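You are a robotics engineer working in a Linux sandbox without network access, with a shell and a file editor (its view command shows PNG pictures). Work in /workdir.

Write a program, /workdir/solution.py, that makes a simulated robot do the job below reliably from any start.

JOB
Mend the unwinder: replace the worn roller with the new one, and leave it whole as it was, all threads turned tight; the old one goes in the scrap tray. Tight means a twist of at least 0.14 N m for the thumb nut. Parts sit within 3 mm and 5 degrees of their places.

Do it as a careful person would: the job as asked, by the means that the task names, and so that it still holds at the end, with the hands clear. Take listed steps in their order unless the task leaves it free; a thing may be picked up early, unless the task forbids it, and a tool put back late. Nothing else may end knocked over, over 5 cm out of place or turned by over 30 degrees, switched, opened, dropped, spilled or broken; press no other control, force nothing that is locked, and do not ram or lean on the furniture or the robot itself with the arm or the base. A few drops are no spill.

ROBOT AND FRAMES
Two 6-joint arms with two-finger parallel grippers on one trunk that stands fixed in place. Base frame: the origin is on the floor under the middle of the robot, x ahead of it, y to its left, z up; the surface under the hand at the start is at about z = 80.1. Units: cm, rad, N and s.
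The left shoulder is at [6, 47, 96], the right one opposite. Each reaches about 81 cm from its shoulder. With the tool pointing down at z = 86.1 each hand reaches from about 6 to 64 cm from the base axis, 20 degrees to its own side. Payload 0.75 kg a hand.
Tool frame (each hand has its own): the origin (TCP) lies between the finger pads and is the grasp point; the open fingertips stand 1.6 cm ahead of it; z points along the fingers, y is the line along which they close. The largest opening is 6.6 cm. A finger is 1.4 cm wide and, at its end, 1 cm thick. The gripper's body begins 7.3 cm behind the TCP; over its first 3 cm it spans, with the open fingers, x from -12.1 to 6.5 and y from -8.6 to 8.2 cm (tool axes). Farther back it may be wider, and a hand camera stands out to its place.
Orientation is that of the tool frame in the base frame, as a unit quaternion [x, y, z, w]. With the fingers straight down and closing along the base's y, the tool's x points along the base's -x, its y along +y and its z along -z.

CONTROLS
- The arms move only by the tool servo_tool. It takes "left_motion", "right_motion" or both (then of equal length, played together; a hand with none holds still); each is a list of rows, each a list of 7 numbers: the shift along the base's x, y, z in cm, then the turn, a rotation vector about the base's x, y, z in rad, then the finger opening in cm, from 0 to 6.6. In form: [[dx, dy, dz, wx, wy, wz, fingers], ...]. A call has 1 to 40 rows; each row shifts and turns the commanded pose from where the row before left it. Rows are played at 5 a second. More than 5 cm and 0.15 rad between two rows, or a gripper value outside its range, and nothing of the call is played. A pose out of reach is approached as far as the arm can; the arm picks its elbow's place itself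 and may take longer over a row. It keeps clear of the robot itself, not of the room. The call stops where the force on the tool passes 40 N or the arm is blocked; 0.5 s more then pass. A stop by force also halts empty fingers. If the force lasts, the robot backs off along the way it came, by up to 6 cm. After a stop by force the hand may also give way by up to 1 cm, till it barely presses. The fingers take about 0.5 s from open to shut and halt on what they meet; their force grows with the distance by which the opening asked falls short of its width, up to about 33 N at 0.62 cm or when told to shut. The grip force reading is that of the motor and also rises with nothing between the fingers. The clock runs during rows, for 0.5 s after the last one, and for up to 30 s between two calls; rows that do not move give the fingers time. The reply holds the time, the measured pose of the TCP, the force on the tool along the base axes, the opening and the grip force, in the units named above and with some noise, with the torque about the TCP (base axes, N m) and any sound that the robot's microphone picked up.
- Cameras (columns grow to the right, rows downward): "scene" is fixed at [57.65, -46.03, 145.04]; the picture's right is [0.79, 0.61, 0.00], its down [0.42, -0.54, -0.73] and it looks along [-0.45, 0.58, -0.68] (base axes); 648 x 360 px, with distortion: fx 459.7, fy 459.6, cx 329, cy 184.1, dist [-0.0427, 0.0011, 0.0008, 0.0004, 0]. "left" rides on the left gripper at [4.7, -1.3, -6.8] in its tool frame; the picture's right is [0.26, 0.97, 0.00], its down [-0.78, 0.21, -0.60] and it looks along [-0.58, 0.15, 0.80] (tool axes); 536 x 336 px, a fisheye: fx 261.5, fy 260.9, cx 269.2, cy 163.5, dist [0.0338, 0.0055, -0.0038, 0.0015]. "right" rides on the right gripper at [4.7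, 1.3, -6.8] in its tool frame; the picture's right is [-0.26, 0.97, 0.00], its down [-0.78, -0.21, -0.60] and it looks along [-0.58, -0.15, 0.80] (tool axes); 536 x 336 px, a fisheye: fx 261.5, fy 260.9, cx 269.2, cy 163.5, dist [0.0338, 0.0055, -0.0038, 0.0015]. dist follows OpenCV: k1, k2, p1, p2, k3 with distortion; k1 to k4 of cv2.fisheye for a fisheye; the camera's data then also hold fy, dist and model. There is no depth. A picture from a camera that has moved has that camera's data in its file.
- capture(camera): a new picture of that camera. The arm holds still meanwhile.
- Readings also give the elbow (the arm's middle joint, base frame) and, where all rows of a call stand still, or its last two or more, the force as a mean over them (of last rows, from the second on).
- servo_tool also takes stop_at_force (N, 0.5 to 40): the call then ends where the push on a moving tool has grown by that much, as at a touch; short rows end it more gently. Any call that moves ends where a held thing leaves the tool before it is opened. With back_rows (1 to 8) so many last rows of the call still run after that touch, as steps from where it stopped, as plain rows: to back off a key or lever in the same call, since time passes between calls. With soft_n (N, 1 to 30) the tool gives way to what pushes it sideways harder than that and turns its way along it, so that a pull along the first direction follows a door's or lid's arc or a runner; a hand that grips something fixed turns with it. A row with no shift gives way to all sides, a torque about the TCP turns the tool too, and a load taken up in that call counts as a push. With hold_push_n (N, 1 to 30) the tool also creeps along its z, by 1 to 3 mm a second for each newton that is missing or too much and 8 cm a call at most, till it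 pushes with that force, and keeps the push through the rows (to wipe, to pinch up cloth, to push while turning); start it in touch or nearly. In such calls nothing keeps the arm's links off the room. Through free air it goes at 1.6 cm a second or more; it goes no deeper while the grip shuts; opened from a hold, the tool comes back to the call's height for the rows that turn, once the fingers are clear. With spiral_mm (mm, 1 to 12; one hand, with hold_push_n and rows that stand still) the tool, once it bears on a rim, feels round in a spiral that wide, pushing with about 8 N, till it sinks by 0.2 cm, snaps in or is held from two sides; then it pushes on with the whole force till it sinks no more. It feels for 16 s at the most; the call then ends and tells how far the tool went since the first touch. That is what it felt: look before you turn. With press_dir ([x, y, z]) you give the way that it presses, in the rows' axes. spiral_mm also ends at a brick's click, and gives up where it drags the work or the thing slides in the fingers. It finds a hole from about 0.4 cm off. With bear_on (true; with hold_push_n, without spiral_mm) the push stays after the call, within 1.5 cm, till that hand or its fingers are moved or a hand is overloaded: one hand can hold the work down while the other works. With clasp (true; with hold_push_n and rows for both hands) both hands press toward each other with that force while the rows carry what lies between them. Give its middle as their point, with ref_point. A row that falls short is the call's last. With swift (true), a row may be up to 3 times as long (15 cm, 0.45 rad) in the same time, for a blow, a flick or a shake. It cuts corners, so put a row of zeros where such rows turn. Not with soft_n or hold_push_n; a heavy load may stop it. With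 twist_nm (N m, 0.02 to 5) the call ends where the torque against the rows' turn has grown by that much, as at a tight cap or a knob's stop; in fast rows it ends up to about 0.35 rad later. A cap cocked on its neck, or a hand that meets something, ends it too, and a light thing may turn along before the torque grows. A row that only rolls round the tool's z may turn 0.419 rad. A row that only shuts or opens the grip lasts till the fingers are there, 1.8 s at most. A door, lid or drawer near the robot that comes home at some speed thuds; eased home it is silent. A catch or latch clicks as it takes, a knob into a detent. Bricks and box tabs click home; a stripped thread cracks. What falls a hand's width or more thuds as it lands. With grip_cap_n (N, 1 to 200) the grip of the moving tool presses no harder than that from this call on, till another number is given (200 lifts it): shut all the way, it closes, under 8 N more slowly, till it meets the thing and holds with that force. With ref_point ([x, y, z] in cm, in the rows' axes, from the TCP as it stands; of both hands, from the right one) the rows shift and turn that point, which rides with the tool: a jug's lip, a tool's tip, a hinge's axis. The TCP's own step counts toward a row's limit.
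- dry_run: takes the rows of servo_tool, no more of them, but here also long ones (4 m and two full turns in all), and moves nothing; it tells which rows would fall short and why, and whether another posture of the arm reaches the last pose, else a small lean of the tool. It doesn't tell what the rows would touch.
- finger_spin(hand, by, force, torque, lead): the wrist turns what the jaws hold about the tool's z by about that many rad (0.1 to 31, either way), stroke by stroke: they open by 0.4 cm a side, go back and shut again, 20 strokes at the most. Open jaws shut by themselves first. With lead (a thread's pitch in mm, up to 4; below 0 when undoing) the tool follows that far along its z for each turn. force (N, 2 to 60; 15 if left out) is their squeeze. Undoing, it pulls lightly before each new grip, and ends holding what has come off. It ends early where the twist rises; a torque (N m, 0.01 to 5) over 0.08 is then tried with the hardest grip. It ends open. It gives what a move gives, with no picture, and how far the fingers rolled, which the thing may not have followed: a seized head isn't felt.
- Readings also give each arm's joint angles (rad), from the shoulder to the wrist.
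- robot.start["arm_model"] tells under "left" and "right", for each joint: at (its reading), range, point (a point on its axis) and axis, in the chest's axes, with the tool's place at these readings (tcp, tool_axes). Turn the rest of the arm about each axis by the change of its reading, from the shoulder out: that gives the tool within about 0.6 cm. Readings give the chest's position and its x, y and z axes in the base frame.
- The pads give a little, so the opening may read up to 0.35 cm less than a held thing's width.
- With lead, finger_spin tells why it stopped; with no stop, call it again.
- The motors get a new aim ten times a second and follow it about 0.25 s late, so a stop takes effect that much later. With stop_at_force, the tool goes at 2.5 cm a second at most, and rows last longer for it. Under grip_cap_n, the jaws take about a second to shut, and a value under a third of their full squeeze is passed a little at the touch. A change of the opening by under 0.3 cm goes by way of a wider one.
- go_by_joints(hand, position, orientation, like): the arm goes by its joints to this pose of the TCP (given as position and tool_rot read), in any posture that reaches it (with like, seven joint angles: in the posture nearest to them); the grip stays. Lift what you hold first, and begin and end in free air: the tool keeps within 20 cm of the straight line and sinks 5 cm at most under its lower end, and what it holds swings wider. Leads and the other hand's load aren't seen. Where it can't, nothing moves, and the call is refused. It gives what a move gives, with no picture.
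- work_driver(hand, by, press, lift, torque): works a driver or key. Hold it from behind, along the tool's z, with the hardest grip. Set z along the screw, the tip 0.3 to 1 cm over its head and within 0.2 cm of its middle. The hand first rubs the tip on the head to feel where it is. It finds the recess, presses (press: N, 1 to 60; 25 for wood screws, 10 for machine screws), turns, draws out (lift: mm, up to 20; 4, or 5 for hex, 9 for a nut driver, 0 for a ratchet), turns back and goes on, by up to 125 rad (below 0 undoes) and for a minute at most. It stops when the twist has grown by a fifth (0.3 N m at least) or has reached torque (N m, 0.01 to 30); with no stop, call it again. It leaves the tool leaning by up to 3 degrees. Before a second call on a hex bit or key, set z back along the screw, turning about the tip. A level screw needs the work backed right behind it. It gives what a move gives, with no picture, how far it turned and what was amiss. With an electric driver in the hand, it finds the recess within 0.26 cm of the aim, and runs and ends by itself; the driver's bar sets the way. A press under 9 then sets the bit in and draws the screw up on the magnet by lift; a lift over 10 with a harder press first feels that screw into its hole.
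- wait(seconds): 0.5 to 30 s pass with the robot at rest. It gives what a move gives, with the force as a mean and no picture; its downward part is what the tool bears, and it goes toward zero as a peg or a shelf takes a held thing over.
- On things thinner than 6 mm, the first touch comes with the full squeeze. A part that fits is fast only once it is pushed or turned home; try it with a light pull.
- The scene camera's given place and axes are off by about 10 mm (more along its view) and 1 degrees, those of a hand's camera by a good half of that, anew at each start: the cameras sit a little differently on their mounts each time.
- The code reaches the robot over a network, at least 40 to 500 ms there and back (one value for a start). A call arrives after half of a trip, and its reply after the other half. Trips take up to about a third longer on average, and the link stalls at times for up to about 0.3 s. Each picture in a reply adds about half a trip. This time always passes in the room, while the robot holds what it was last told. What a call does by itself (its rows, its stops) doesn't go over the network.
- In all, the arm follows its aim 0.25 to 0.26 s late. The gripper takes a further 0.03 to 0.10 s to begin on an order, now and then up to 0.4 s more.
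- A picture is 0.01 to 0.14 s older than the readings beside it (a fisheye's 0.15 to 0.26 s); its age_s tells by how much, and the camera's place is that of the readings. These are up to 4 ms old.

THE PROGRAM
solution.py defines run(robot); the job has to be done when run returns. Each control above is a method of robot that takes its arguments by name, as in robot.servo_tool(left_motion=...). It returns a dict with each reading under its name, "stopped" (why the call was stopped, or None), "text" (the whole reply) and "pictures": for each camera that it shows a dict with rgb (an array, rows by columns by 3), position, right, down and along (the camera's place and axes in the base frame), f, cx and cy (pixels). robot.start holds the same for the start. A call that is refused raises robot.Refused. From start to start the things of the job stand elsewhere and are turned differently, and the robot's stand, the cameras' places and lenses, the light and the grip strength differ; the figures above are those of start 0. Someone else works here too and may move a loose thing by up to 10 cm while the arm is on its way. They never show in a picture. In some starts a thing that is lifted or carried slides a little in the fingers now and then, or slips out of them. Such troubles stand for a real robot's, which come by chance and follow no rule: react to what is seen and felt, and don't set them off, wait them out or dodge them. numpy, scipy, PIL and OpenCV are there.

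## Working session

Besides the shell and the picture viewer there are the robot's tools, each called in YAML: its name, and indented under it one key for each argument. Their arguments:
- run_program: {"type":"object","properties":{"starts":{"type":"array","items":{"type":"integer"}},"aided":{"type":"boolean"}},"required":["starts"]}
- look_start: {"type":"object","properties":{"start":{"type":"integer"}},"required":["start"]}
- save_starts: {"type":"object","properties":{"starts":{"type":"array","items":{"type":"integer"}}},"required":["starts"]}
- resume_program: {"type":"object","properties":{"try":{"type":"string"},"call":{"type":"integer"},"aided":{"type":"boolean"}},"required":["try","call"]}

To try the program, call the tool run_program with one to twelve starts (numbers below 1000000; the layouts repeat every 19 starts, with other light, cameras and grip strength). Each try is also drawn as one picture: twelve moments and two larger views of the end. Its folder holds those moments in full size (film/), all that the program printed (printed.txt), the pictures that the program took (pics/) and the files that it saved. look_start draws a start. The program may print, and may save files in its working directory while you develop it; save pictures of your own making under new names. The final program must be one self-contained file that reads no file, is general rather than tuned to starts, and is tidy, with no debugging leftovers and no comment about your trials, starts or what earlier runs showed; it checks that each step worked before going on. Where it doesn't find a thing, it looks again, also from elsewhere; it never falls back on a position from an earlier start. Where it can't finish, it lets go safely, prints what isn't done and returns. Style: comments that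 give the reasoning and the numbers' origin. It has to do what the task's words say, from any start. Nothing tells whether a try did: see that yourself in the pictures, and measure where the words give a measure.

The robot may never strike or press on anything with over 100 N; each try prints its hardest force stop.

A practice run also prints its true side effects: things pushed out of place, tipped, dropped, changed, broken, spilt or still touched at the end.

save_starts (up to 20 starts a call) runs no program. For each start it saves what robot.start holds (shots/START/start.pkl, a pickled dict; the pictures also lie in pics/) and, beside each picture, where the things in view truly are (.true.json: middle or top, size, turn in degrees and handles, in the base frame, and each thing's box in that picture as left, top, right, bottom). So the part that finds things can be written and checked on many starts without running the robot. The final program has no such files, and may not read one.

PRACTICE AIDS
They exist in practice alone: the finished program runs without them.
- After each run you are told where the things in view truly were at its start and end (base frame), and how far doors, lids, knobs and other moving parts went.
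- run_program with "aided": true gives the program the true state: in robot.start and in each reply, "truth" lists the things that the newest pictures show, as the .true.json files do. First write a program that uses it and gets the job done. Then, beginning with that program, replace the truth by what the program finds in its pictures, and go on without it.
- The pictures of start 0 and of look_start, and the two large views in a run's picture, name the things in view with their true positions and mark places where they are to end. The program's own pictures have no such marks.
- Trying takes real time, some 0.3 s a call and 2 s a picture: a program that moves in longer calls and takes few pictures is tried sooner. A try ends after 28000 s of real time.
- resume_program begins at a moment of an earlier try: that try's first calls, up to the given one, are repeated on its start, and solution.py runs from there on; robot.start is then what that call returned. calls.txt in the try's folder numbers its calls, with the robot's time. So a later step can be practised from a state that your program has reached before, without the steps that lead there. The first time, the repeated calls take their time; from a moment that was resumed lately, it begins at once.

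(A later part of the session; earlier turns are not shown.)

```bash
cd /workdir && ls && ls dev parts runs | head -120 && wc -l parts/*.py solution.py && cat dev/build.sh
```

```text
__pycache__
dev
parts
pics
runs
shots
solution.py
start0
view
dev:
R.pkl
Ra.pkl
Rb.pkl
ba_fingers.py
ba_unw.py
build.sh
cam.py
devhead.py
evalparts.py
exp.py
exp2.py
explore1.py
fingers.pkl
g.sh
head.py
kin.py
lib.py
mont.py
motion_v1.py
o.sh
parts_v2
parts_v3
see.py
showlog.py
t1.py
t10.py
t11.py
t12.py
t13.py
t14.py
t15.py
t16.py
t17.py
t18.py
t2.py
t3.py
t4.py
t5.py
t6.py
t7.py
t8.py
t9.py
trays.py
unw.pkl

parts:
motion.py
shapes.py
task.py
view.py

runs:
002_start0
003_start0
004_start0
005_start0
006_start0
007_start19
007_start4
008_start0
008_start25
008_start30
008_start9
009_start0
010_start0
011_start0
011_start2
012_start0
012_start2
013_start1
013_start9
014_start1
015_start1
015_start18
015_start2
015_start9
016_start1
017_start1
018_start0
018_start12
018_start13
018_start14
018_start2
018_start4
018_start7
018_start8
019_start14
019_start2
019_start31
019_start38
020_start60
020_start61
020_start62
020_start64
020_start65
020_start66
020_start68
020_start69
020_start70
020_start73
020_start74
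020_start75
021_start64
021_start65
021_start75
021_start76
021_start77
021_start78
021_start79
021_start80
021_start81
021_start82
021_start83
021_start86
022_start87
022_start88
022_start89
022_start90
022_start91
   263 parts/motion.py
   337 parts/shapes.py
   736 parts/task.py
   271 parts/view.py
  1709 solution.py
  3316 total
#!/bin/bash
cd /workdir; cat parts/motion.py parts/view.py parts/shapes.py parts/task.py "$@" > solution.py; python3 -m py_compile solution.py
```

```bash
cd /workdir && cat parts/motion.py parts/view.py
```

```text
from collections import namedtuple
from contextlib import suppress
from functools import partial

import numpy as np
import cv2
from scipy import ndimage
from scipy.spatial.transform import Rotation

UP = np.array([0.0, 0.0, 1.0])
TABLE = 80.0            # height of the bench top, cm
OPEN = 6.6              # widest finger opening, cm


class Trouble(Exception):
    """A step could not be done, or its check failed."""


class Unseen(Trouble):
    """The unwinder isn't where it was expected."""


# ---------------------------------------------------------------------------
# Poses: 4 x 4 matrices, lengths in cm
# ---------------------------------------------------------------------------

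def rot(vector):
    return cv2.Rodrigues(np.asarray(vector, float))[0]


def rotvec(matrix):
    return Rotation.from_matrix(matrix[:3, :3]).as_rotvec()


def pose(rotation=np.eye(3), place=(0, 0, 0)):
    T = np.eye(4)
    T[:3, :3], T[:3, 3] = rotation, place
    return T


def inv(T):
    return pose(T[:3, :3].T, -T[:3, :3].T @ T[:3, 3])


def apply(T, points):
    return np.asarray(points, float) @ T[:3, :3].T + T[:3, 3]


def shifted(T, by):
    return pose(T[:3, :3], T[:3, 3] + by)


def difference(A, B):
    """Shift and turn (base axes) that take pose A to pose B."""
    return np.r_[B[:3, 3] - A[:3, 3], rotvec(B[:3, :3] @ A[:3, :3].T)]


def stepped(T, step):
    return pose(rot(step[3:]) @ T[:3, :3], T[:3, 3] + step[:3])


def tool_pose(place, yaw=0.0, lean=0.0):
    """Fingers down and closing level; lean swings the tips out toward the heading yaw."""
    return pose(rot(yaw * UP) @ rot([0, -lean, 0]) @ np.diag([-1.0, 1.0, -1.0]), place)


def unit(v):
    return v / np.linalg.norm(v)


def heading(v):
    return np.arctan2(v[1], v[0])


def wrap(angle):
    return (angle + np.pi) % (2 * np.pi) - np.pi


# ---------------------------------------------------------------------------
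# One arm
# ---------------------------------------------------------------------------

class Arm:
    """Moves one arm, and makes up for its soft joints and its skewed readings.

    A joint hangs below its command by its load's share, and it only moves once
    the command leads it by enough to beat its friction.  So each path is worked
    out joint by joint, each joint's command is led the way that joint has to go,
    and at the end the lead is taken back, so that nothing creeps.

    self.T is the tool's pose with the tilt and height that the pictures showed.
    """

    JOINTS = [0, 1, 3, 4, 5, 6]     # waist, shoulder, elbow, forearm, wrist, roll; the third listed is fixed
    WRIST = 20.0                    # cm from the wrist's axes to the TCP
    LEAST = np.radians(0.02)        # a joint that has this far to go gets its whole lead
    REACH = 60.2                    # cm from shoulder to wrist, 0.4 short of the straight arm

    def __init__(self, robot, side):
        self.robot, self.side = robot, side
        model = robot.start["arm_model"][side]
        chest = pose(np.array(robot.start["chest axes"]).T, robot.start["chest position"])
        self.q0 = np.array(model["at"])[self.JOINTS]
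        self.points = apply(chest, np.array(model["point"])[self.JOINTS])
        self.axes = np.array([unit(chest[:3, :3] @ model["axis"][j]) for j in self.JOINTS])
        axes = Rotation.from_matrix(np.array(model["tool_axes"]).T).as_matrix()
        self.tool0 = chest @ pose(axes, model["tcp"])
        self.shoulder = self.points[1]
        self.hand = np.sign(self.axes[5] @ self.tool0[:3, 2])       # the left arm is a mirror image
        self.tilt = np.zeros(3)         # true attitude from read attitude, in axes that turn with the waist
        self.lift = 0.0                 # true height minus read height
        self.fingers = OPEN
        self.read(robot.start)
        self.command = self.forward(self.q)[0]

    def read(self, reply):
        self.reply = reply
        q = np.array(reply[self.side + "_joint angles"])[self.JOINTS]
        # The angles are given to 0.001 rad, the TCP to 0.01 cm, which is finer; so the latter refines them.
        T, jacobian = self.forward(q)
        shift = jacobian[:3]
        self.q = q + shift.T @ np.linalg.solve(shift @ shift.T + (0.01 / 0.001) ** 2 * np.eye(3),
                                               reply[self.side + "_position"] - T[:3, 3])
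        self.opening = reply[self.side + "_opening"]

    @property
    def T(self):
        return self.true(self.q)[0]

    def forward(self, q):
        """Tool pose as the robot reads it, and the Jacobian, at the joint angles q."""
        T, axes, points = np.eye(4), [], []
        for axis, point, turn in zip(self.axes, self.points, q - self.q0):
            axes.append(T[:3, :3] @ axis)
            points.append(apply(T, point))
            R = rot(axis * turn)
            T = T @ pose(R, point - R @ point)
        T = T @ self.tool0
        return T, np.vstack([np.cross(axes, T[:3, 3] - np.array(points)).T, np.transpose(axes)])

    def true(self, q):
        T, jacobian = self.forward(q)
        return stepped(T, np.r_[0, 0, self.lift, rot(q[0] * self.axes[0]) @ self.tilt]), jacobian

    def correct(self, vertical, height):
        """Takes in where a picture shows the vertical (in the tool's axes) and the TCP's height."""
        T = self.forward(self.q)[0]
        self.tilt = rot(-self.q[0] * self.axes[0]) @ np.cross(T[:3, :3] @ vertical, UP)
        self.lift = height - T[2, 3]

    def solve(self, T, q, free=slice(None), turn_weight=WRIST):
        """Joint angles near q for the pose T, moving the free joints only, and the miss in cm."""
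        weight, q = np.repeat([1.0, turn_weight], 3), q.copy()
        for _ in range(60):
            now, jacobian = self.true(q)
            error, jacobian = difference(now, T) * weight, jacobian[:, free] * weight[:, None]
            step = np.linalg.solve(jacobian.T @ jacobian + 0.3 * np.eye(jacobian.shape[1]), jacobian.T @ error)
            if np.abs(step).max() < 2e-5:
                break
            q[free] += step * min(1.0, 0.3 / np.abs(step).max())
        return q, np.abs(error).max()

    def stretch(self, T):
        """How far from the shoulder the wrist has to be for this pose."""
        axis = rot(-rot(heading(T[:3, 3] - self.shoulder) * UP) @ self.tilt) @ T[:3, 2]
        return np.linalg.norm(T[:3, 3] - self.lift * UP - self.WRIST * axis - self.shoulder)

    def lag(self, q):
        """Each joint's command minus its angle at rest: the part due to weight, and due to friction.

        Measured in slow staircase moves; the shoulder's share grows with the wrist's reach."""
        T = self.forward(q)[0]
        reach = np.linalg.norm((T[:3, 3] - self.WRIST * T[:3, 2] - self.shoulder)[:2])
        return (np.radians([0, 0.28 - 0.0345 * reach, -0.35, 0, -0.05, 0]),
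                np.radians([0.14, 0.2 + 0.022 * reach, 0.42, 0.13, 0.26, 0.14]))

    def send(self, rows, **options):
        """Plays rows in calls of at most 40; tells why they were stopped, if they were."""
        for first in range(0, len(rows), 40):
            part = np.array(rows[first:first + 40], float)
            self.read(self.robot.servo_tool(**{self.side + "_motion": part.tolist()}, **options))
            if self.reply["stopped"]:
                self.command = self.forward(self.q)[0]      # a stop sets the command to the reading
                return self.reply["stopped"]
            for row in part:
                self.command = stepped(self.command, row[:6])
        return None

    def aim(self, q):
        """Commands these joint angles outright.  Rows only add to the command, and their small errors add up."""
        T = self.forward(q)[0]
        try:
            self.read(self.robot.go_by_joints(hand=self.side, position=T[:3, 3].tolist(),
                                              orientation=Rotation.from_matrix(T[:3, :3]).as_quat().tolist(),
                                              like=np.insert(q, 2, 0.0).tolist()))
            self.command = T
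        except self.robot.Refused:      # as it is near the other arm
            self.send(self.rows([self.command, T, T]))

    def rest(self):
        """Commands the arm to stay where it is, with no joint about to creep."""
        self.aim(self.q + self.lag(self.q)[0])

    def rows(self, commands):
        rows = []
        for A, B in zip(commands, commands[1:]):
            d = difference(A, B)
            count = int(np.ceil(max(np.linalg.norm(d[:3]) / 4.5, np.linalg.norm(d[3:]) / 0.14, 1e-6)))
            rows += [np.r_[d / count, self.fingers]] * count
        return rows

    def drive(self, path, relax=True, **options):
        """Takes the joints through these angles, one row each."""
        q, lead, commands = self.q, np.zeros(6), [self.command]
        for ahead in path:
            sag, band = self.lag(ahead)
            lead = np.clip(lead + (ahead - q) / self.LEAST, -1, 1)
            if len(commands) == 1:
                commands.append(self.forward(q + sag + lead * band)[0])
            commands.append(self.forward(ahead + sag + lead * band)[0])
            q = ahead
        commands += [commands[-1]] * 3          # the arm trails its command by about 0.5 s
        if relax:
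            commands.append(self.forward(q + sag)[0])
        return self.send(self.rows(commands), **options)

    def move(self, *goals, step=2.0, **options):
        """Goes through the poses on straight lines, easing in and out, up to step cm a row."""
        q, path = self.q, []
        for goal in goals:
            if self.stretch(goal) > self.REACH + 0.2:
                raise Trouble("the %s arm can't reach %s" % (self.side, goal[:3, 3].round(1)))
            # The roll is swept by itself, since the shortest turn may lead through its limit.
            start = self.true(q)[0]
            twist = np.arctan2(goal[:3, 0] @ start[:3, 1], goal[:3, 0] @ start[:3, 0])
            d = difference(start, goal @ pose(rot(-twist * UP)))
            roll = self.hand * self.solve(stepped(start, d), q)[0][5] + twist
            twist += np.clip(wrap(roll), -3.0, 3.0) - roll
            count = int(max(np.linalg.norm(d[:3]) / step, (np.linalg.norm(d[3:]) + abs(twist)) / 0.11) * 1.5) + 1
            for share in 0.5 - 0.5 * np.cos(np.pi * np.arange(1, count + 1) / count):
                q = self.solve(stepped(start, share * d) @ pose(rot(share * twist * UP)), q)[0]
                path.append(q)
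        return self.drive(path, **options)

    def nudge(self, goal, wrist_only):
        """A short move.  The wrist alone makes the finest sideways steps, having the least friction."""
        q = self.solve(goal, self.q, [3, 4], 2.0)[0] if wrist_only else self.solve(goal, self.q)[0]
        sag, band = self.lag(q)
        self.aim(q + sag + band * np.clip((q - self.q) / self.LEAST, -1, 1))
        self.aim(q + sag)

    @property
    def roll(self):
        return self.hand * self.q[5]

    def roll_rows(self, angle, step=0.4):
        """Rows that turn the last joint alone."""
        count = int(abs(angle) / step) + 1
        return [np.r_[0, 0, 0, self.command[:3, 2] * angle / count, self.fingers]] * count

    def finger_rows(self, opening, count=1):
        self.fingers = opening
        return [np.r_[np.zeros(6), opening]] * count


# ---------------------------------------------------------------------------
# Pictures, and fitting the outlines of known shapes to them
# ---------------------------------------------------------------------------

GREY, WARM, RED = 0, 1, 2       # picture planes: brightness, green minus blue, red minus green

CELL = 0.2                      # cm; CHART covers all that the hands can reach of the bench
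CHART = np.stack(np.meshgrid(np.arange(14, 72, CELL), np.arange(-40, 40, CELL), indexing="ij"), -1)


class View:
    """One picture with its lens; T is the camera's pose as the robot gives it."""

    def __init__(self, picture):
        self.rgb = picture["rgb"].astype(np.float32)
        self.height, self.width = self.rgb.shape[:2]
        self.focal = np.array([picture["f"], picture.get("fy", picture["f"])])
        self.centre = np.array([picture["cx"], picture["cy"]])
        self.dist = np.array(picture.get("dist", np.zeros(5)), float)
        self.fisheye = picture.get("model") == "fisheye"
        axes = np.column_stack([picture["right"], picture["down"], picture["along"]])
        self.T = pose(Rotation.from_matrix(axes).as_matrix(), picture["position"])
        # The bench top is white and fills much of every picture: it sets exposure and colour cast.
        grey = self.rgb.mean(axis=2)
        low, high = np.percentile(grey, [75, 97])
        self.rgb = self.rgb / np.median(self.rgb[(grey >= low) & (grey <= high)], axis=0)
        red, green, blue = np.moveaxis(self.rgb, 2, 0)
        self.planes = [(red + green + blue) / 3, green - blue, red - green]
        self.slopes = {}
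        self.hidden = np.zeros(grey.shape, np.uint8)        # where the fingers and their load are

    def project(self, X):
        """Pixels of points given in the camera's frame."""
        x, y, z = X[..., 0], X[..., 1], X[..., 2]
        k = self.dist
        if self.fisheye:
            r = np.maximum(np.hypot(x, y), 1e-9)
            angle = np.arctan2(r, z)
            s = angle ** 2
            scale = angle * (1 + s * (k[0] + s * (k[1] + s * (k[2] + s * k[3])))) / r
            u, v = x * scale, y * scale
        else:
            z = np.maximum(z, 1e-3)
            x, y = np.clip(x / z, -2, 2), np.clip(y / z, -2, 2)
            s = x * x + y * y
            scale = 1 + s * (k[0] + s * (k[1] + s * k[4]))
            u = x * scale + 2 * k[2] * x * y + k[3] * (s + 2 * x * x)
            v = y * scale + k[2] * (s + 2 * y * y) + 2 * k[3] * x * y
        return np.stack([u, v], -1) * self.focal + self.centre

    def rays(self, pixels):
        """Lines of sight through pixels, in the camera's frame."""
        K = np.array([[self.focal[0], 0, self.centre[0]], [0, self.focal[1], self.centre[1]], [0, 0, 1]])
        undistort = cv2.fisheye.undistortPoints if self.fisheye else cv2.undistortPoints
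        xy = undistort(np.array(pixels, float).reshape(-1, 1, 2), K, self.dist)[:, 0]
        return np.c_[xy, np.ones(len(xy))]

    def shows(self, pixels, margin=3):
        u, v = pixels[..., 0], pixels[..., 1]
        inside = (u > margin) & (u < self.width - 1 - margin) & (v > margin) & (v < self.height - 1 - margin)
        return inside & (sample(self.hidden, pixels, cv2.INTER_NEAREST) == 0)

    def on_level(self, pixel, z):
        """The point at height z that a pixel shows."""
        ray = self.T[:3, :3] @ self.rays([pixel])[0]
        return self.T[:3, 3] + ray * (z - self.T[2, 3]) / min(ray[2], -0.05)

    def from_above(self, z):
        """The picture laid flat on the level z over the grid CHART, and where it shows anything."""
        X = apply(inv(self.T), np.dstack([CHART, np.full(CHART.shape[:2], z)]))
        pixels = self.project(X)
        return sample(self.rgb, pixels), self.shows(pixels) & (X[..., 2] > 0.3 * np.linalg.norm(X, axis=2))

    def scale(self, place):
        """Pixels per cm at a place."""
        return self.focal[0] / np.linalg.norm(place - self.T[:3, 3])

    def hide(self, pixels):
        """Masks the polygon with these corners."""
        area = np.zeros_like(self.hidden)
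        cv2.fillPoly(area, [np.round(pixels).astype(np.int32)], 1)
        self.hidden |= cv2.dilate(area, np.ones((7, 7), np.uint8))


def sample(image, pixels, how=cv2.INTER_LINEAR):
    """The image's values at pixels of any array shape."""
    flat = pixels.reshape(-1, 2).astype(np.float32)
    grid = np.resize(flat, (-(-max(len(flat), 1) // 256), 256, 2))      # remap wants a 2-D grid
    values = cv2.remap(image, grid, None, how, borderMode=cv2.BORDER_REPLICATE)
    return values.reshape(-1, *image.shape[2:])[:len(flat)].reshape(pixels.shape[:-1] + image.shape[2:])


class Outline:
    """Points on a shape's edges, each with the edge's direction and its brighter side."""

    def __init__(self):
        self.points, self.along, self.bright = np.zeros((3, 0, 3))
        self.plane = np.zeros(0, int)

    def add(self, points, along, bright, plane=GREY, keep=True):
        keep = np.broadcast_to(keep, len(points))
        along, bright = np.broadcast_to(along, points.shape), np.broadcast_to(bright, points.shape)
        self.points = np.r_[self.points, points[keep]]
        self.along = np.r_[self.along, along[keep]]
        self.bright = np.r_[self.bright, bright[keep]]
        self.plane = np.r_[self.plane, np.full(keep.sum(), plane)]
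        return self

    def line(self, a, b, count, bright, plane=GREY):
        a, b = np.array(a, float), np.array(b, float)
        return self.add(a + (np.arange(count)[:, None] + 0.5) / count * (b - a), unit(b - a), bright, plane)

    def circle(self, centre, radius, count, sign, plane=GREY, keep=None):
        """A level circle; sign is +1 where the outside is the brighter; keep picks by outward direction."""
        angle = (np.arange(count) + 0.5) * 2 * np.pi / count
        out = np.c_[np.cos(angle), np.sin(angle), np.zeros(count)]
        return self.add(centre + radius * out, np.cross(UP, out), sign * out, plane,
                        True if keep is None else keep(out))

    def cylinder(self, top, radius, height, eye, count, sign, plane=GREY):
        """The silhouette of an upright cylinder: a rim shows where just one of its two faces does."""
        offset = eye - top
        for centre, face in ((top, offset[2] > 0), (top - height * UP, offset[2] < -height)):
            self.circle(centre, radius, count, sign, plane, lambda out: (out @ offset > radius) != face)
        if np.hypot(*offset[:2]) > radius:
            for side in (-1, 1):
                out = rot(side * np.arccos(radius / np.hypot(*offset[:2])) * UP) @ unit(offset * [1, 1, 0])
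                self.line(top + radius * out, top + radius * out - height * UP,
                          int(0.1 * count * height / radius), sign * out, plane)
        return self

    def wall(self, a, b, height, eye, count, sign, plane=GREY):
        """The silhouette of a box's wall from a to b (outside to the right): its foot if the eye sees it, else its top."""
        a, b = np.append(a, 0.0), np.append(b, 0.0)
        out = np.cross(unit(b - a), UP)
        level = 0.0 if (eye - a) @ out > 0 else height
        return self.line(a + level * UP, b + level * UP, count, sign * out, plane)

    def not_behind(self, eye, top, radius, height):
        """Drops the points that an upright cylinder hides."""
        sight, start = eye - self.points, self.points - top
        enter, leave = np.sort(np.clip([(-height - start[:, 2]) / sight[:, 2], -start[:, 2] / sight[:, 2]], 0, 1), 0)
        nearest = np.clip(-(start * sight)[:, :2].sum(1) / (sight[:, :2] ** 2).sum(1), enter, leave)
        gap = np.linalg.norm((start + nearest[:, None] * sight)[:, :2], axis=1)
        return self.only((leave < enter + 1e-6) | (gap > radius))

    def moved(self, T):
        self.points, self.along, self.bright = apply(T, self.points), self.along @ T[:3, :3].T, self.bright @ T[:3, :3].T
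        return self

    def only(self, keep):
        self.points, self.along = self.points[keep], self.along[keep]
        self.bright, self.plane = self.bright[keep], self.plane[keep]
        return self

    def pixels(self, view, T):
        """Its points in the picture, and the normals there toward the brighter side."""
        at = view.project(apply(T, self.points))
        along = view.project(apply(T, self.points + 0.01 * self.along)) - at
        bright = view.project(apply(T, self.points + 0.01 * self.bright)) - at
        normal = along[:, ::-1] * [1, -1] / np.maximum(np.linalg.norm(along, axis=1), 1e-9)[:, None]
        return at, normal * np.where((normal * bright).sum(1) < 0, -1, 1)[:, None]


def find_edges(view, at, normal, plane, span):
    """For each point, the offset along its normal of the best dark-to-bright edge, and a weight."""
    offsets = np.arange(-np.ceil(span) - 3, np.ceil(span) + 3.01, 0.5)
    # Each profile is the mean of a strip 5 px wide, which tames grain and print.
    across = normal[:, ::-1] * [1, -1]
    strip = (at[:, None, None] + offsets[:, None, None] * normal[:, None, None]
             + np.array([-2, -1, 0, 1, 2])[:, None] * across[:, None, None])
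    profile = np.zeros(strip.shape[:2])
    for index in np.unique(plane):
        profile[plane == index] = sample(view.planes[index], strip[plane == index]).mean(2)
    slope = 2 * ndimage.gaussian_filter1d(profile, 1.6, axis=1, order=1)
    before, here, after = slope[:, :-2], slope[:, 1:-1], slope[:, 2:]
    offsets = offsets[1:-1]
    # Steps above 0.04 a pixel count alike, so nearness decides between two clear edges.
    merit = np.tanh(here / 0.04) * np.exp(-0.5 * (offsets / span) ** 2)
    merit[(here < before) | (here < after) | (np.abs(offsets) > span + 1)] = 0
    best, rows = merit.argmax(1), np.arange(len(at))
    before, here, after = before[rows, best], here[rows, best], after[rows, best]
    offset = offsets[best] + 0.25 * (before - after) / np.minimum(before - 2 * here + after, -1e-9)
    found = (merit[rows, best] > 0) & (here > 0.008) & view.shows(at + offset[:, None] * normal)
    return np.where(found, offset, 0.0), np.where(found, np.tanh(here / 0.03), 0.0)


class Fit:
    """T: the shape's pose in the camera's frame.  match: the share of its visible
    points that lie on an edge.  count: how many were visible."""

    def __init__(self, T, match, count):
        self.T, self.match, self.count = T, match, count


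def fit_outline(view, shape, guess, spread, spans, start, slop):
    """Moves a shape from its guessed pose until its outline lies on the picture's edges.

    shape(eye) gives the outline as seen from eye.  spread says how far off the guess
    may be: shifts along and turns about the shape's own axes (cm, rad).  Edges are sought
    within spans (px), round by round, and count as met within slop (px)."""
    def placed(x):
        return guess @ pose(rot(x[3:]), x[:3])

    x = difference(np.eye(4), inv(guess) @ start)
    stiffness = np.diag(1 / np.square(spread))
    for span in spans:
        outline = shape(inv(placed(x))[:3, 3])
        outline.only(view.shows(view.project(apply(placed(x), outline.points))))
        if len(outline.points) < 10:
            return Fit(guess, 0.0, 0)
        at, normal = outline.pixels(view, placed(x))
        offset, weight = find_edges(view, at, normal, outline.plane, span)
        edges = at + offset[:, None] * normal

        def misses(x):
            return ((view.project(apply(placed(x), outline.points)) - edges) * normal).sum(1)

        jacobian = np.array([misses(x + 1e-4 * e) - misses(x) for e in np.eye(6)]).T / 1e-4
        for scale in np.array([0.8, 0.5, 0.35, 0.25, 0.25]) * span:
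            miss = misses(x)
            trust = weight / (1 + (miss / scale) ** 2) ** 2 / (0.5 * span) ** 2
            x = x - np.linalg.solve(jacobian.T @ (trust[:, None] * jacobian) + stiffness,
                                    jacobian.T @ (trust * miss) + stiffness @ x)
    return Fit(placed(x), float(np.mean((np.abs(misses(x)) < slop) & (weight > 0))), len(at))


def edge_scores(view, outline, T, shifts, blur):
    """How well the outline lies on edges at pose T, moved by each shift (in the shape's axes)."""
    total = np.zeros(len(shifts))
    normal = outline.pixels(view, T)[1]
    for index in np.unique(outline.plane):
        if (index, blur) not in view.slopes:
            smooth = cv2.GaussianBlur(view.planes[index], (0, 0), blur)
            view.slopes[index, blur] = np.dstack(np.gradient(smooth)[::-1]) * blur
        use = outline.plane == index
        at = view.project(apply(T, outline.points[use] + np.asarray(shifts)[:, None]))
        slope = sample(view.slopes[index, blur], at)
        step = (slope * normal[use]).sum(-1)
        # Only a step squarely across the edge counts fully; print has steps every way.
        square = step ** 2 / np.maximum((slope ** 2).sum(-1), 1e-9)
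        total += (np.tanh(step / 0.05) * square * view.shows(at)).sum(1)
    return total / len(outline.points)


def grid(*spans, step):
    """Points step apart that fill a box of these half widths."""
    axes = [np.arange(-int(span / step), int(span / step) + 1) * step for span in spans]
    return np.stack(np.meshgrid(*axes, indexing="ij"), -1).reshape(-1, len(spans))


def locate(view, shape, guesses, box, spread, slop=0.0, tries=1):
    """Finds a shape near one of the guessed poses (base frame): a search through the box, then a fit.

    slop (cm) is how much the real edges may differ from the shape's."""
    scale = view.scale(guesses[0][:3, 3])
    blur = float(np.clip(round(0.2 * scale), 1.5, 4))
    shifts, starts = grid(*box, step=1.2 * blur / scale), []
    for guess in guesses:
        T = inv(view.T) @ guess
        scores = edge_scores(view, shape(inv(T)[:3, 3]), T, shifts, blur)
        starts.append((scores.max(), T, T @ pose(place=shifts[scores.argmax()])))
    slop = 0.9 + slop * scale
    spans = np.maximum([2 + 1.5 * blur, 1.5 + blur, 3, 2, 1.5], 1.3 * slop)
    fit = max((fit_outline(view, shape, T, spread, spans, start, slop)
               for _, T, start in sorted(starts, key=lambda start: -start[0])[:tries]),
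              key=lambda fit: fit.match * fit.count)
    fit.T = view.T @ fit.T
    return fit
```

```bash
cd /workdir && cat parts/shapes.py
```

```text
# ---------------------------------------------------------------------------
# The things of the job.  All measures are in cm and were taken from hand pictures.
# ---------------------------------------------------------------------------

# A finger, in the tool frame with the jaws shut: the two corners of its tip, a point
# up its inner far edge and one up its outer near edge.
FINGER = np.array([[0.93, 0.01, 1.6], [-0.10, -0.01, 1.6], [-2.29, 0.59, -4.5], [1.49, 1.52, -1.5]])

# The unwinder's frame: origin on the bench under the spindle, y along the plate toward the label roll.
PLATE = np.array([[7.3, 12.3], [-3.71, 12.3], [-3.71, -2.7], [7.3, -2.7]])
PLATE_TOP = 1.5
ROLL = np.array([2.98, 8.19, 5.93])     # middle of the label roll's top
ROLL_RADIUS = 3.29
HUB = ROLL + 0.63 * UP                  # top of the black hub in it
PEELER = np.array([[7.3, 5.5], [4.5, -2.7]])        # corners of the area of the peel plate and the labels' end
PEELER_TOP = 5.5
STUD_TIP = 7.35
ROLLER_SEATED = 6.0                     # height of a roller's top on the spindle
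NUT_TIGHT, NUT_LOOSE = 7.5, 8.1         # height of the nut's top: screwed home, and resting on the stud's plain tip

TRAY = np.array([[4.6, 4.0], [-4.6, 4.0], [-4.6, -4.0], [4.6, -4.0]])
TRAY_RIM, TRAY_FLOOR = 2.4, 0.4

ROOMY = 4.5                             # this much bare bench all round a part leaves room for the open fingers

# How far off a guess may be: shifts (cm) and turns (rad), see fit_outline.
ROUGH = [2, 2, 1.5, 0.08, 0.08, 0.1]        # before a hand's tilt is known
KNOWN = [0.5, 0.5, 0.15, 0.006, 0.006, 0.03]
ON_BENCH = [2, 2, 0.3, 0.02, 0.02, 0.2]
IN_HAND = [0.3, 0.05, 0.3, 0.015, 0.05, 0.01]
SLIPPED = [0.5, 0.05, 1.0, 0.015, 0.08, 0.01]


Thing = namedtuple("Thing", "name")
UNWINDER, SCRAP_TRAY = Thing("unwinder"), Thing("scrap tray")


def finger_corners(opening):
    return [(FINGER + [0, opening / 2, 0]) * [1, side, 1] for side in (-1, 1)]


def finger_outline(opening):
    outline = Outline()
    for side, (near, far, inner, outer) in zip((-1, 1), finger_corners(opening)):
        outline.line(near + 0.15 * (far - near), near + 0.85 * (far - near), 8, [0, -side, 1])
        outline.line(far + 0.04 * (inner - far), inner, 24, [-1, -side, 0])
        outline.line(near + 0.05 * (outer - near), outer, 20, [1, 0.3 * side, 1])
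    return outline


def unwinder_outline(eye):
    """The edges that are there whatever sits on the spindle."""
    def facing(centre, radius):
        return lambda out: out @ (eye - centre) > radius

    axis = ROLL * [1, 1, 0]
    outline = Outline()
    outline.wall(PLATE[0], PLATE[1], PLATE_TOP, eye, 22, +1)
    outline.wall(PLATE[1], PLATE[2], PLATE_TOP, eye, 36, +1)
    outline.wall(PLATE[2], [3.0, -2.7], PLATE_TOP, eye, 18, +1)         # beyond lies the peel plate
    outline.circle(ROLL, ROLL_RADIUS, 40, -1)
    outline.circle(axis + 1.655 * UP, 3.784, 40, +1, keep=facing(axis, 3.8))        # black disc under the roll
    outline.circle(axis + 1.93 * UP, ROLL_RADIUS, 36, -1, keep=facing(axis, 4.0))
    outline.circle(1.68 * UP, 1.676, 36, -1)                            # bright flange at the spindle's foot
    outline.not_behind(eye, ROLL - 0.1 * UP, ROLL_RADIUS - 0.1, 3.8)
    outline.not_behind(eye, axis + 1.9 * UP, 3.7, 0.2)
    outline.not_behind(eye, ROLL + 0.7 * UP, 1.3, 0.7)
    outline.not_behind(eye, NUT_LOOSE * UP, 1.55, 6.1)
    return outline.cylinder(HUB, 1.26, HUB[2] - ROLL[2], eye, 20, +1)


def tray_outline(eye):
    outline = Outline()
    for a, b in zip(TRAY, np.roll(TRAY, -1, 0)):
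        outline.wall(a + 0.12 * (b - a), b + 0.12 * (a - b), TRAY_RIM, eye, 16, -1, RED)    # the corners are round
    return outline


class Part:
    """A round part.  Its frame has its origin in the middle of its top and z along its axis."""

    BEVEL = 0.11                        # the rims are chamfered, so the silhouette is this much shorter at each end

    def __init__(self, name, radius, height, bite, body, core):
        self.name, self.radius, self.height = name, radius, height
        self.bite = bite                # how far the fingertips reach down its side
        self.body = body                # its silhouette's brighter side and picture plane
        self.core = core                # radius of the metal insert in its ends, and that edge's warmer side
        self.rights = 0.66 * np.arctan2(radius, height / 2)     # let go at this tilt, it safely falls upright
        # Its pose when it lies along x on the origin.
        self.lying = pose(rot([0, np.pi / 2, 0]), (height / 2, 0, radius))

    def silhouette(self, eye, *edge):
        return Outline().cylinder(-self.BEVEL * UP, self.radius, self.height - 2 * self.BEVEL, eye, 36, *edge)

    def outline(self, eye):
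        outline = self.silhouette(eye, *self.body)
        for end, way in ((np.zeros(3), 1), (-self.height * UP, -1)):
            if way * unit(eye - end)[2] > 0.25:
                outline.circle(end, self.core[0], 24, self.core[1], WARM)
        return outline

    def lying_outline(self, eye):
        return self.outline(apply(inv(self.lying), eye)).moved(self.lying)

    def hull(self):
        rim = Outline().circle(np.zeros(3), self.radius, 24, 1).points
        return np.r_[rim, rim - self.height * UP]

    def foot(self, T):
        """The point under its middle at the height of its lowest point."""
        hull = apply(T, self.hull())
        return np.r_[hull[:, :2].mean(0), hull[:, 2].min()]

    def on(self, foot):
        """Its pose when it stands on this place."""
        return pose(place=foot + self.height * UP)

    def near(self, view, T, box):
        """Its fit near the pose T, in which it stands or lies."""
        if is_upright(T):
            return locate(view, self.outline, [self.on(self.foot(T))], box, ON_BENCH, 0.1)
        return self.lying_near(view, self.foot(T), heading(T[:3, 2]) + np.array([-0.15, 0, 0.15]), box)

    def lying_near(self, view, foot, yaws, box):
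        fit = locate(view, self.lying_outline, [standing(*foot, yaw) for yaw in yaws], box, ON_BENCH, 0.1, tries=2)
        return Fit(fit.T @ self.lying, fit.match, fit.count)

    def in_picture(self, view, T):
        """The corners of its silhouette at the pose T, in pixels."""
        return cv2.convexHull(view.project(apply(inv(view.T) @ T, self.hull())).astype(np.float32))[:, 0]


# The nut is black with a brass insert; the rollers are grey and orange, with steel bearings.
NUT = Part("nut", 1.37, 1.4, 1.1, (+1, GREY), (0.545, -1))
WORN = Part("worn roller", 1.48, 4.0, 3.0, (+1, GREY), (0.9, +1))
NEW = Part("new roller", 1.48, 4.0, 3.0, (-1, WARM), (0.9, +1))


def standing(x, y, z=TABLE, yaw=0.0):
    return pose(rot(yaw * UP), (x, y, z))


def on_bench(T):
    """The pose T set level on the bench."""
    return standing(*T[:2, 3], TABLE, heading(T[:3, 0]))


def is_upright(T):
    return T[2, 2] > 0.7


def peaks(score, count, least):
    """The places on CHART of the highest local maxima."""
    rows, columns = np.nonzero((score == ndimage.maximum_filter(score, 15)) & (score > least))
    order = np.argsort(-score[rows, columns])[:count]
    return CHART[rows[order], columns[order]]


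def ring(inner, outer):
    distance = np.linalg.norm(grid(outer, outer, step=CELL), axis=1)
    return ((distance >= inner) & (distance <= outer)).reshape(int(np.sqrt(len(distance))), -1).astype(np.uint8)


def ring_mean(chart, inner, outer):
    return cv2.filter2D(chart.astype(np.float32), -1, ring(inner, outer) / ring(inner, outer).sum())


def best_fit(fits, match, count):
    fits = [fit for fit in fits if fit.match >= match and fit.count >= count]
    return max(fits, key=lambda fit: fit.match * np.sqrt(fit.count), default=None)


def find_unwinder(view, spread=ON_BENCH):
    """Looks all over the picture for the label roll (a dark hub on plain white), then for the plate round it."""
    rgb, seen = view.from_above(TABLE + ROLL[2])
    white = np.minimum(rgb.min(axis=2), 0.9)
    score = (cv2.erode(np.where(seen, white, 0.9), ring(2.2, 2.6)) + ring_mean(np.where(seen, white, 0.5), 1.9, 2.8)
             - 2 * ring_mean(np.where(seen, rgb.max(axis=2), 1), 0, 0.9)) / 2
    fits = []
    for x, y in peaks(score, 4, 0.15):
        guesses = [standing(x, y, TABLE, yaw) @ pose(place=ROLL * [-1, -1, 0]) for yaw in np.arange(0, 2 * np.pi, 0.1)]
        fits.append(locate(view, unwinder_outline, guesses, (0.5, 0.5, 0.5), spread, tries=4))
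    return best_fit(fits, 0.6, 70)


def find_tray(view):
    """Looks all over the picture for a red patch with the tray's outline."""
    rgb, seen = view.from_above(TABLE + TRAY_RIM / 2)
    red, green, blue = np.moveaxis(rgb, 2, 0)
    score = ring_mean(seen & (red - green > 0.2) & (green - blue < 0.3 * (red - green)), 0, 5)
    guesses = np.arange(0, np.pi, 0.15)
    return best_fit([locate(view, tray_outline, [standing(x, y, TABLE, yaw) for yaw in guesses], (3, 3, 0), ON_BENCH, 0.2)
                     for x, y in peaks(score, 3, 0.3)], 0.6, 24)


def outside_box(points, corners):
    """How far points lie outside an upright rectangle."""
    return np.linalg.norm(np.maximum(np.maximum(corners.min(0) - points, points - corners.max(0)), 0), axis=-1)


def in_plan(T, places):
    """Places in the frame of something that stands at the pose T, without their height."""
    return (places[..., :2] - T[:2, 3]) @ T[:2, :2]


def surface(unwinder, places):
    """The height at these places of the unwinder's pieces, or of the bench."""
    xy = in_plan(unwinder, places)
    spindle, roll = np.linalg.norm(xy, axis=-1), np.linalg.norm(xy - ROLL[:2], axis=-1)
    pieces = [spindle < 1.5, roll < 2, roll < ROLL_RADIUS, outside_box(xy, PEELER) == 0, outside_box(xy, PLATE) == 0]
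    return TABLE + np.select(pieces, [STUD_TIP, HUB[2], ROLL[2], PEELER_TOP, PLATE_TOP], 0.0)


def body_chart(view, part, level):
    """A chart that peaks where the part's body may be, if it rests on this level."""
    rgb, seen = view.from_above(level + min(part.radius, part.height))
    if part is NEW:
        red, green, blue = np.moveaxis(rgb, 2, 0)
        orange = seen & (green > 1.5 * blue) & (green - blue > 0.12) & (red > 0.95 * green)
        return cv2.GaussianBlur(ring_mean(orange, 0, 1.6), (0, 0), 1.0 / CELL) - 0.2
    # A patch of its size that is darker than all round it, the print and the insert being wiped out.
    plain = cv2.morphologyEx(np.where(seen, np.minimum(rgb.max(axis=2), 1), 0.7), cv2.MORPH_CLOSE, ring(0, 0.5))
    plain = cv2.morphologyEx(plain, cv2.MORPH_OPEN, ring(0, part.core[0] + 0.15))
    patch = cv2.morphologyEx(plain, cv2.MORPH_BLACKHAT, ring(0, part.radius + 0.7))
    return ring_mean(patch * seen, 0, min(part.radius, part.height / 2) + 0.3) - 0.06


def insert_chart(view, part, level):
    """A chart that peaks where the insert in the part's top may be, if it stands on this level."""
    rgb, seen = view.from_above(level + part.height)
    _, green, blue = np.moveaxis(rgb, 2, 0)
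    if part is NUT:         # a warm ring on black
        return seen * (ring_mean(green - blue, 0.3, 0.6) - 2 * ring_mean(np.abs(green - blue), 0.9, 1.3) - 0.02)
    # A dark bore in two even rings, of steel and of rubber.
    uneven = sum(np.sqrt(np.abs(ring_mean(blue ** 2, *radii) - ring_mean(blue, *radii) ** 2))
                 for radii in ((0.55, 0.75), (1.05, 1.3)))
    return seen * (np.minimum(ring_mean(blue, 0.55, 0.75) - ring_mean(blue, 0, 0.25), 0.4) - 1.5 * uneven - 0.03)


def likely_places(view, part, unwinder, chart, count, reach):
    """The chart's best places within reach of the spindle: count on the bench, fewer on the plate and the label roll."""
    for level, share in ((TABLE, 1), (TABLE + PLATE_TOP, 0.3), (TABLE + ROLL[2], 0.1)):
        there = (surface(unwinder, CHART) == level) & (np.linalg.norm(in_plan(unwinder, CHART), axis=2) < reach)
        for x, y in peaks(chart(view, part, level) * there, int(np.ceil(share * count)), 0):
            yield np.array([x, y, level])


def right_colour(view, part, T):
    """Tells the rollers apart: green is over twice blue on the new one, and about equal on the other parts."""
    corners = part.in_picture(view, T)
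    pixels = 0.8 * corners + 0.2 * corners.mean(0)
    _, green, blue = sample(view.rgb, pixels).T
    shown = view.shows(pixels)
    return (np.sum(shown & (green > 1.5 * blue)) > 0.3 * shown.sum()) == (part is NEW)


def find_standing(view, part, unwinder):
    places = [(foot, 0.2) for foot in likely_places(view, part, unwinder, insert_chart, 3, 45)]
    if part is not WORN:        # its grey outline alone would lock on to print
        places += [(foot, 1.4) for foot in likely_places(view, part, unwinder, body_chart, 4, 45)]
    fits = [part.near(view, part.on(foot), (box, box, 0)) for foot, box in places]
    return best_fit([fit for fit in fits if right_colour(view, part, fit.T)], 0.56 if part is WORN else 0.74, 30)


def stands_out(view, part, T, unwinder):
    """The share of a dark part's silhouette that is plain inside and lighter outside, as that of print isn't."""
    seen = inv(view.T) @ T
    at, out = part.silhouette(inv(seen)[:3, 3], +1).pixels(view, seen)
    scale = view.scale(T[:3, 3])
    inside = sample(view.rgb, at - 0.35 * scale * out)
    outside = sample(view.rgb, at + np.array([0.25, 0.5, 0.75])[:, None, None] * scale * out)
    colour = np.median(inside, axis=0)
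    # The hub and the peel plate would stand out too.
    decoys = view.project(apply(inv(view.T) @ unwinder, [HUB] + [(6.5, y, 3.0) for y in (-1.5, 1.5, 4.5)]))
    if np.linalg.norm(decoys - at.mean(0), axis=1).min() < 2.0 * scale or np.ptp(colour) > 0.25:
        return 0.0
    return np.mean((np.abs(inside - colour).max(1) < 0.15) & ((outside - colour).max((0, 2)) > 0.2) & view.shows(at))


def find_lying(view, part, unwinder):
    """For a part that has fallen over.  No insert need show, so it is easily mistaken and is sought only nearby."""
    fits = [part.lying_near(view, foot, np.arange(0, np.pi, 0.26), (1.0, 1.0, 0))
            for foot in likely_places(view, part, unwinder, body_chart, 10, 24)]
    if part is not NEW:
        for fit in fits:
            fit.match = min(fit.match, stands_out(view, part, fit.T, unwinder))
    return best_fit([fit for fit in fits if right_colour(view, part, fit.T)], 0.52 if part is WORN else 0.7, 30)


def tray_filled(view, tray):
    """Whether something grey shows in the tray.  A roller fills 17 % of its opening; glare is grey too, but not dark."""
    opening = np.insert(grid(*(TRAY[0] - 1.0), step=CELL), 2, TRAY_RIM, axis=1)
    pixels = view.project(apply(inv(view.T) @ tray, opening))
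    red, green, _ = sample(view.rgb, pixels[view.shows(pixels)]).T
    return np.sum((green > 0.7 * red) & (red < 0.85 * np.percentile(red, 75))) > 0.06 * len(pixels)


def bare_bench(view, middle):
    """Where on CHART the picture shows the bare bench top, and where it shows anything; its white is taken round middle."""
    rgb, seen = view.from_above(TABLE)
    # Closing wipes out the print on the bench and leaves things, the bench's edge and the darker floor.
    white = cv2.morphologyEx(rgb.min(axis=2) * seen, cv2.MORPH_CLOSE, ring(0, 0.6))
    bench = np.percentile(white[np.linalg.norm(CHART - middle[:2], axis=2) < 13], 90)
    return (white > 0.72 * bench) & (cv2.blur(np.ptp(rgb, axis=2), (5, 5)) < 0.2) & seen, seen


def bare_place(view, unwinder, shoulder, boxes):
    """The best place beside the unwinder to stand a part, and the radius of bare bench round it.

    The gripper's body, 10 cm toward the shoulder, keeps off the boxes (pose and corners)."""
    from_plate = outside_box(in_plan(unwinder, CHART), PLATE)
    bare = bare_bench(view, apply(unwinder, np.r_[PLATE.mean(0), 0]))[0] & (from_plate > 0)
    room = np.minimum(ndimage.distance_transform_edt(bare) * CELL, ROOMY + 1)
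    # The bench's edge is toward the robot, so nothing goes nearer to the robot than the plate stands.
    front = apply(unwinder, np.insert(PLATE, 2, 0, axis=1))[:, 0].min()
    reach = np.linalg.norm(CHART - shoulder[:2], axis=2)
    room[(CHART[..., 0] < front) | (from_plate > 9) | (reach > 57)] = 0
    for T, corners in boxes:
        room[outside_box(in_plan(T, CHART + 10 * (shoulder[:2] - CHART) / reach[..., None]), corners) < 5] = 0
    score = room - 0.05 * np.linalg.norm(CHART - unwinder[:2, 3], axis=2)
    best = np.unravel_index(score.argmax(), score.shape)
    return np.r_[CHART[best], TABLE], room[best]


def room_beside(view, part, T, unwinder):
    """A chart of the distance to whatever else stands higher than the part's foot."""
    foot = part.foot(T)
    taken = surface(unwinder, CHART) > foot[2] + 0.7
    if foot[2] < TABLE + 0.7:
        view.hide(part.in_picture(view, T))
        bare, seen = bare_bench(view, foot)
        # The opening drops what is too small to be a thing, such as print in shadow.
        taken |= ndimage.binary_opening(ndimage.binary_erosion(seen, ring(0, 0.6)) & ~bare, ring(0, 0.9))
    return ndimage.distance_transform_edt(~taken) * CELL
```

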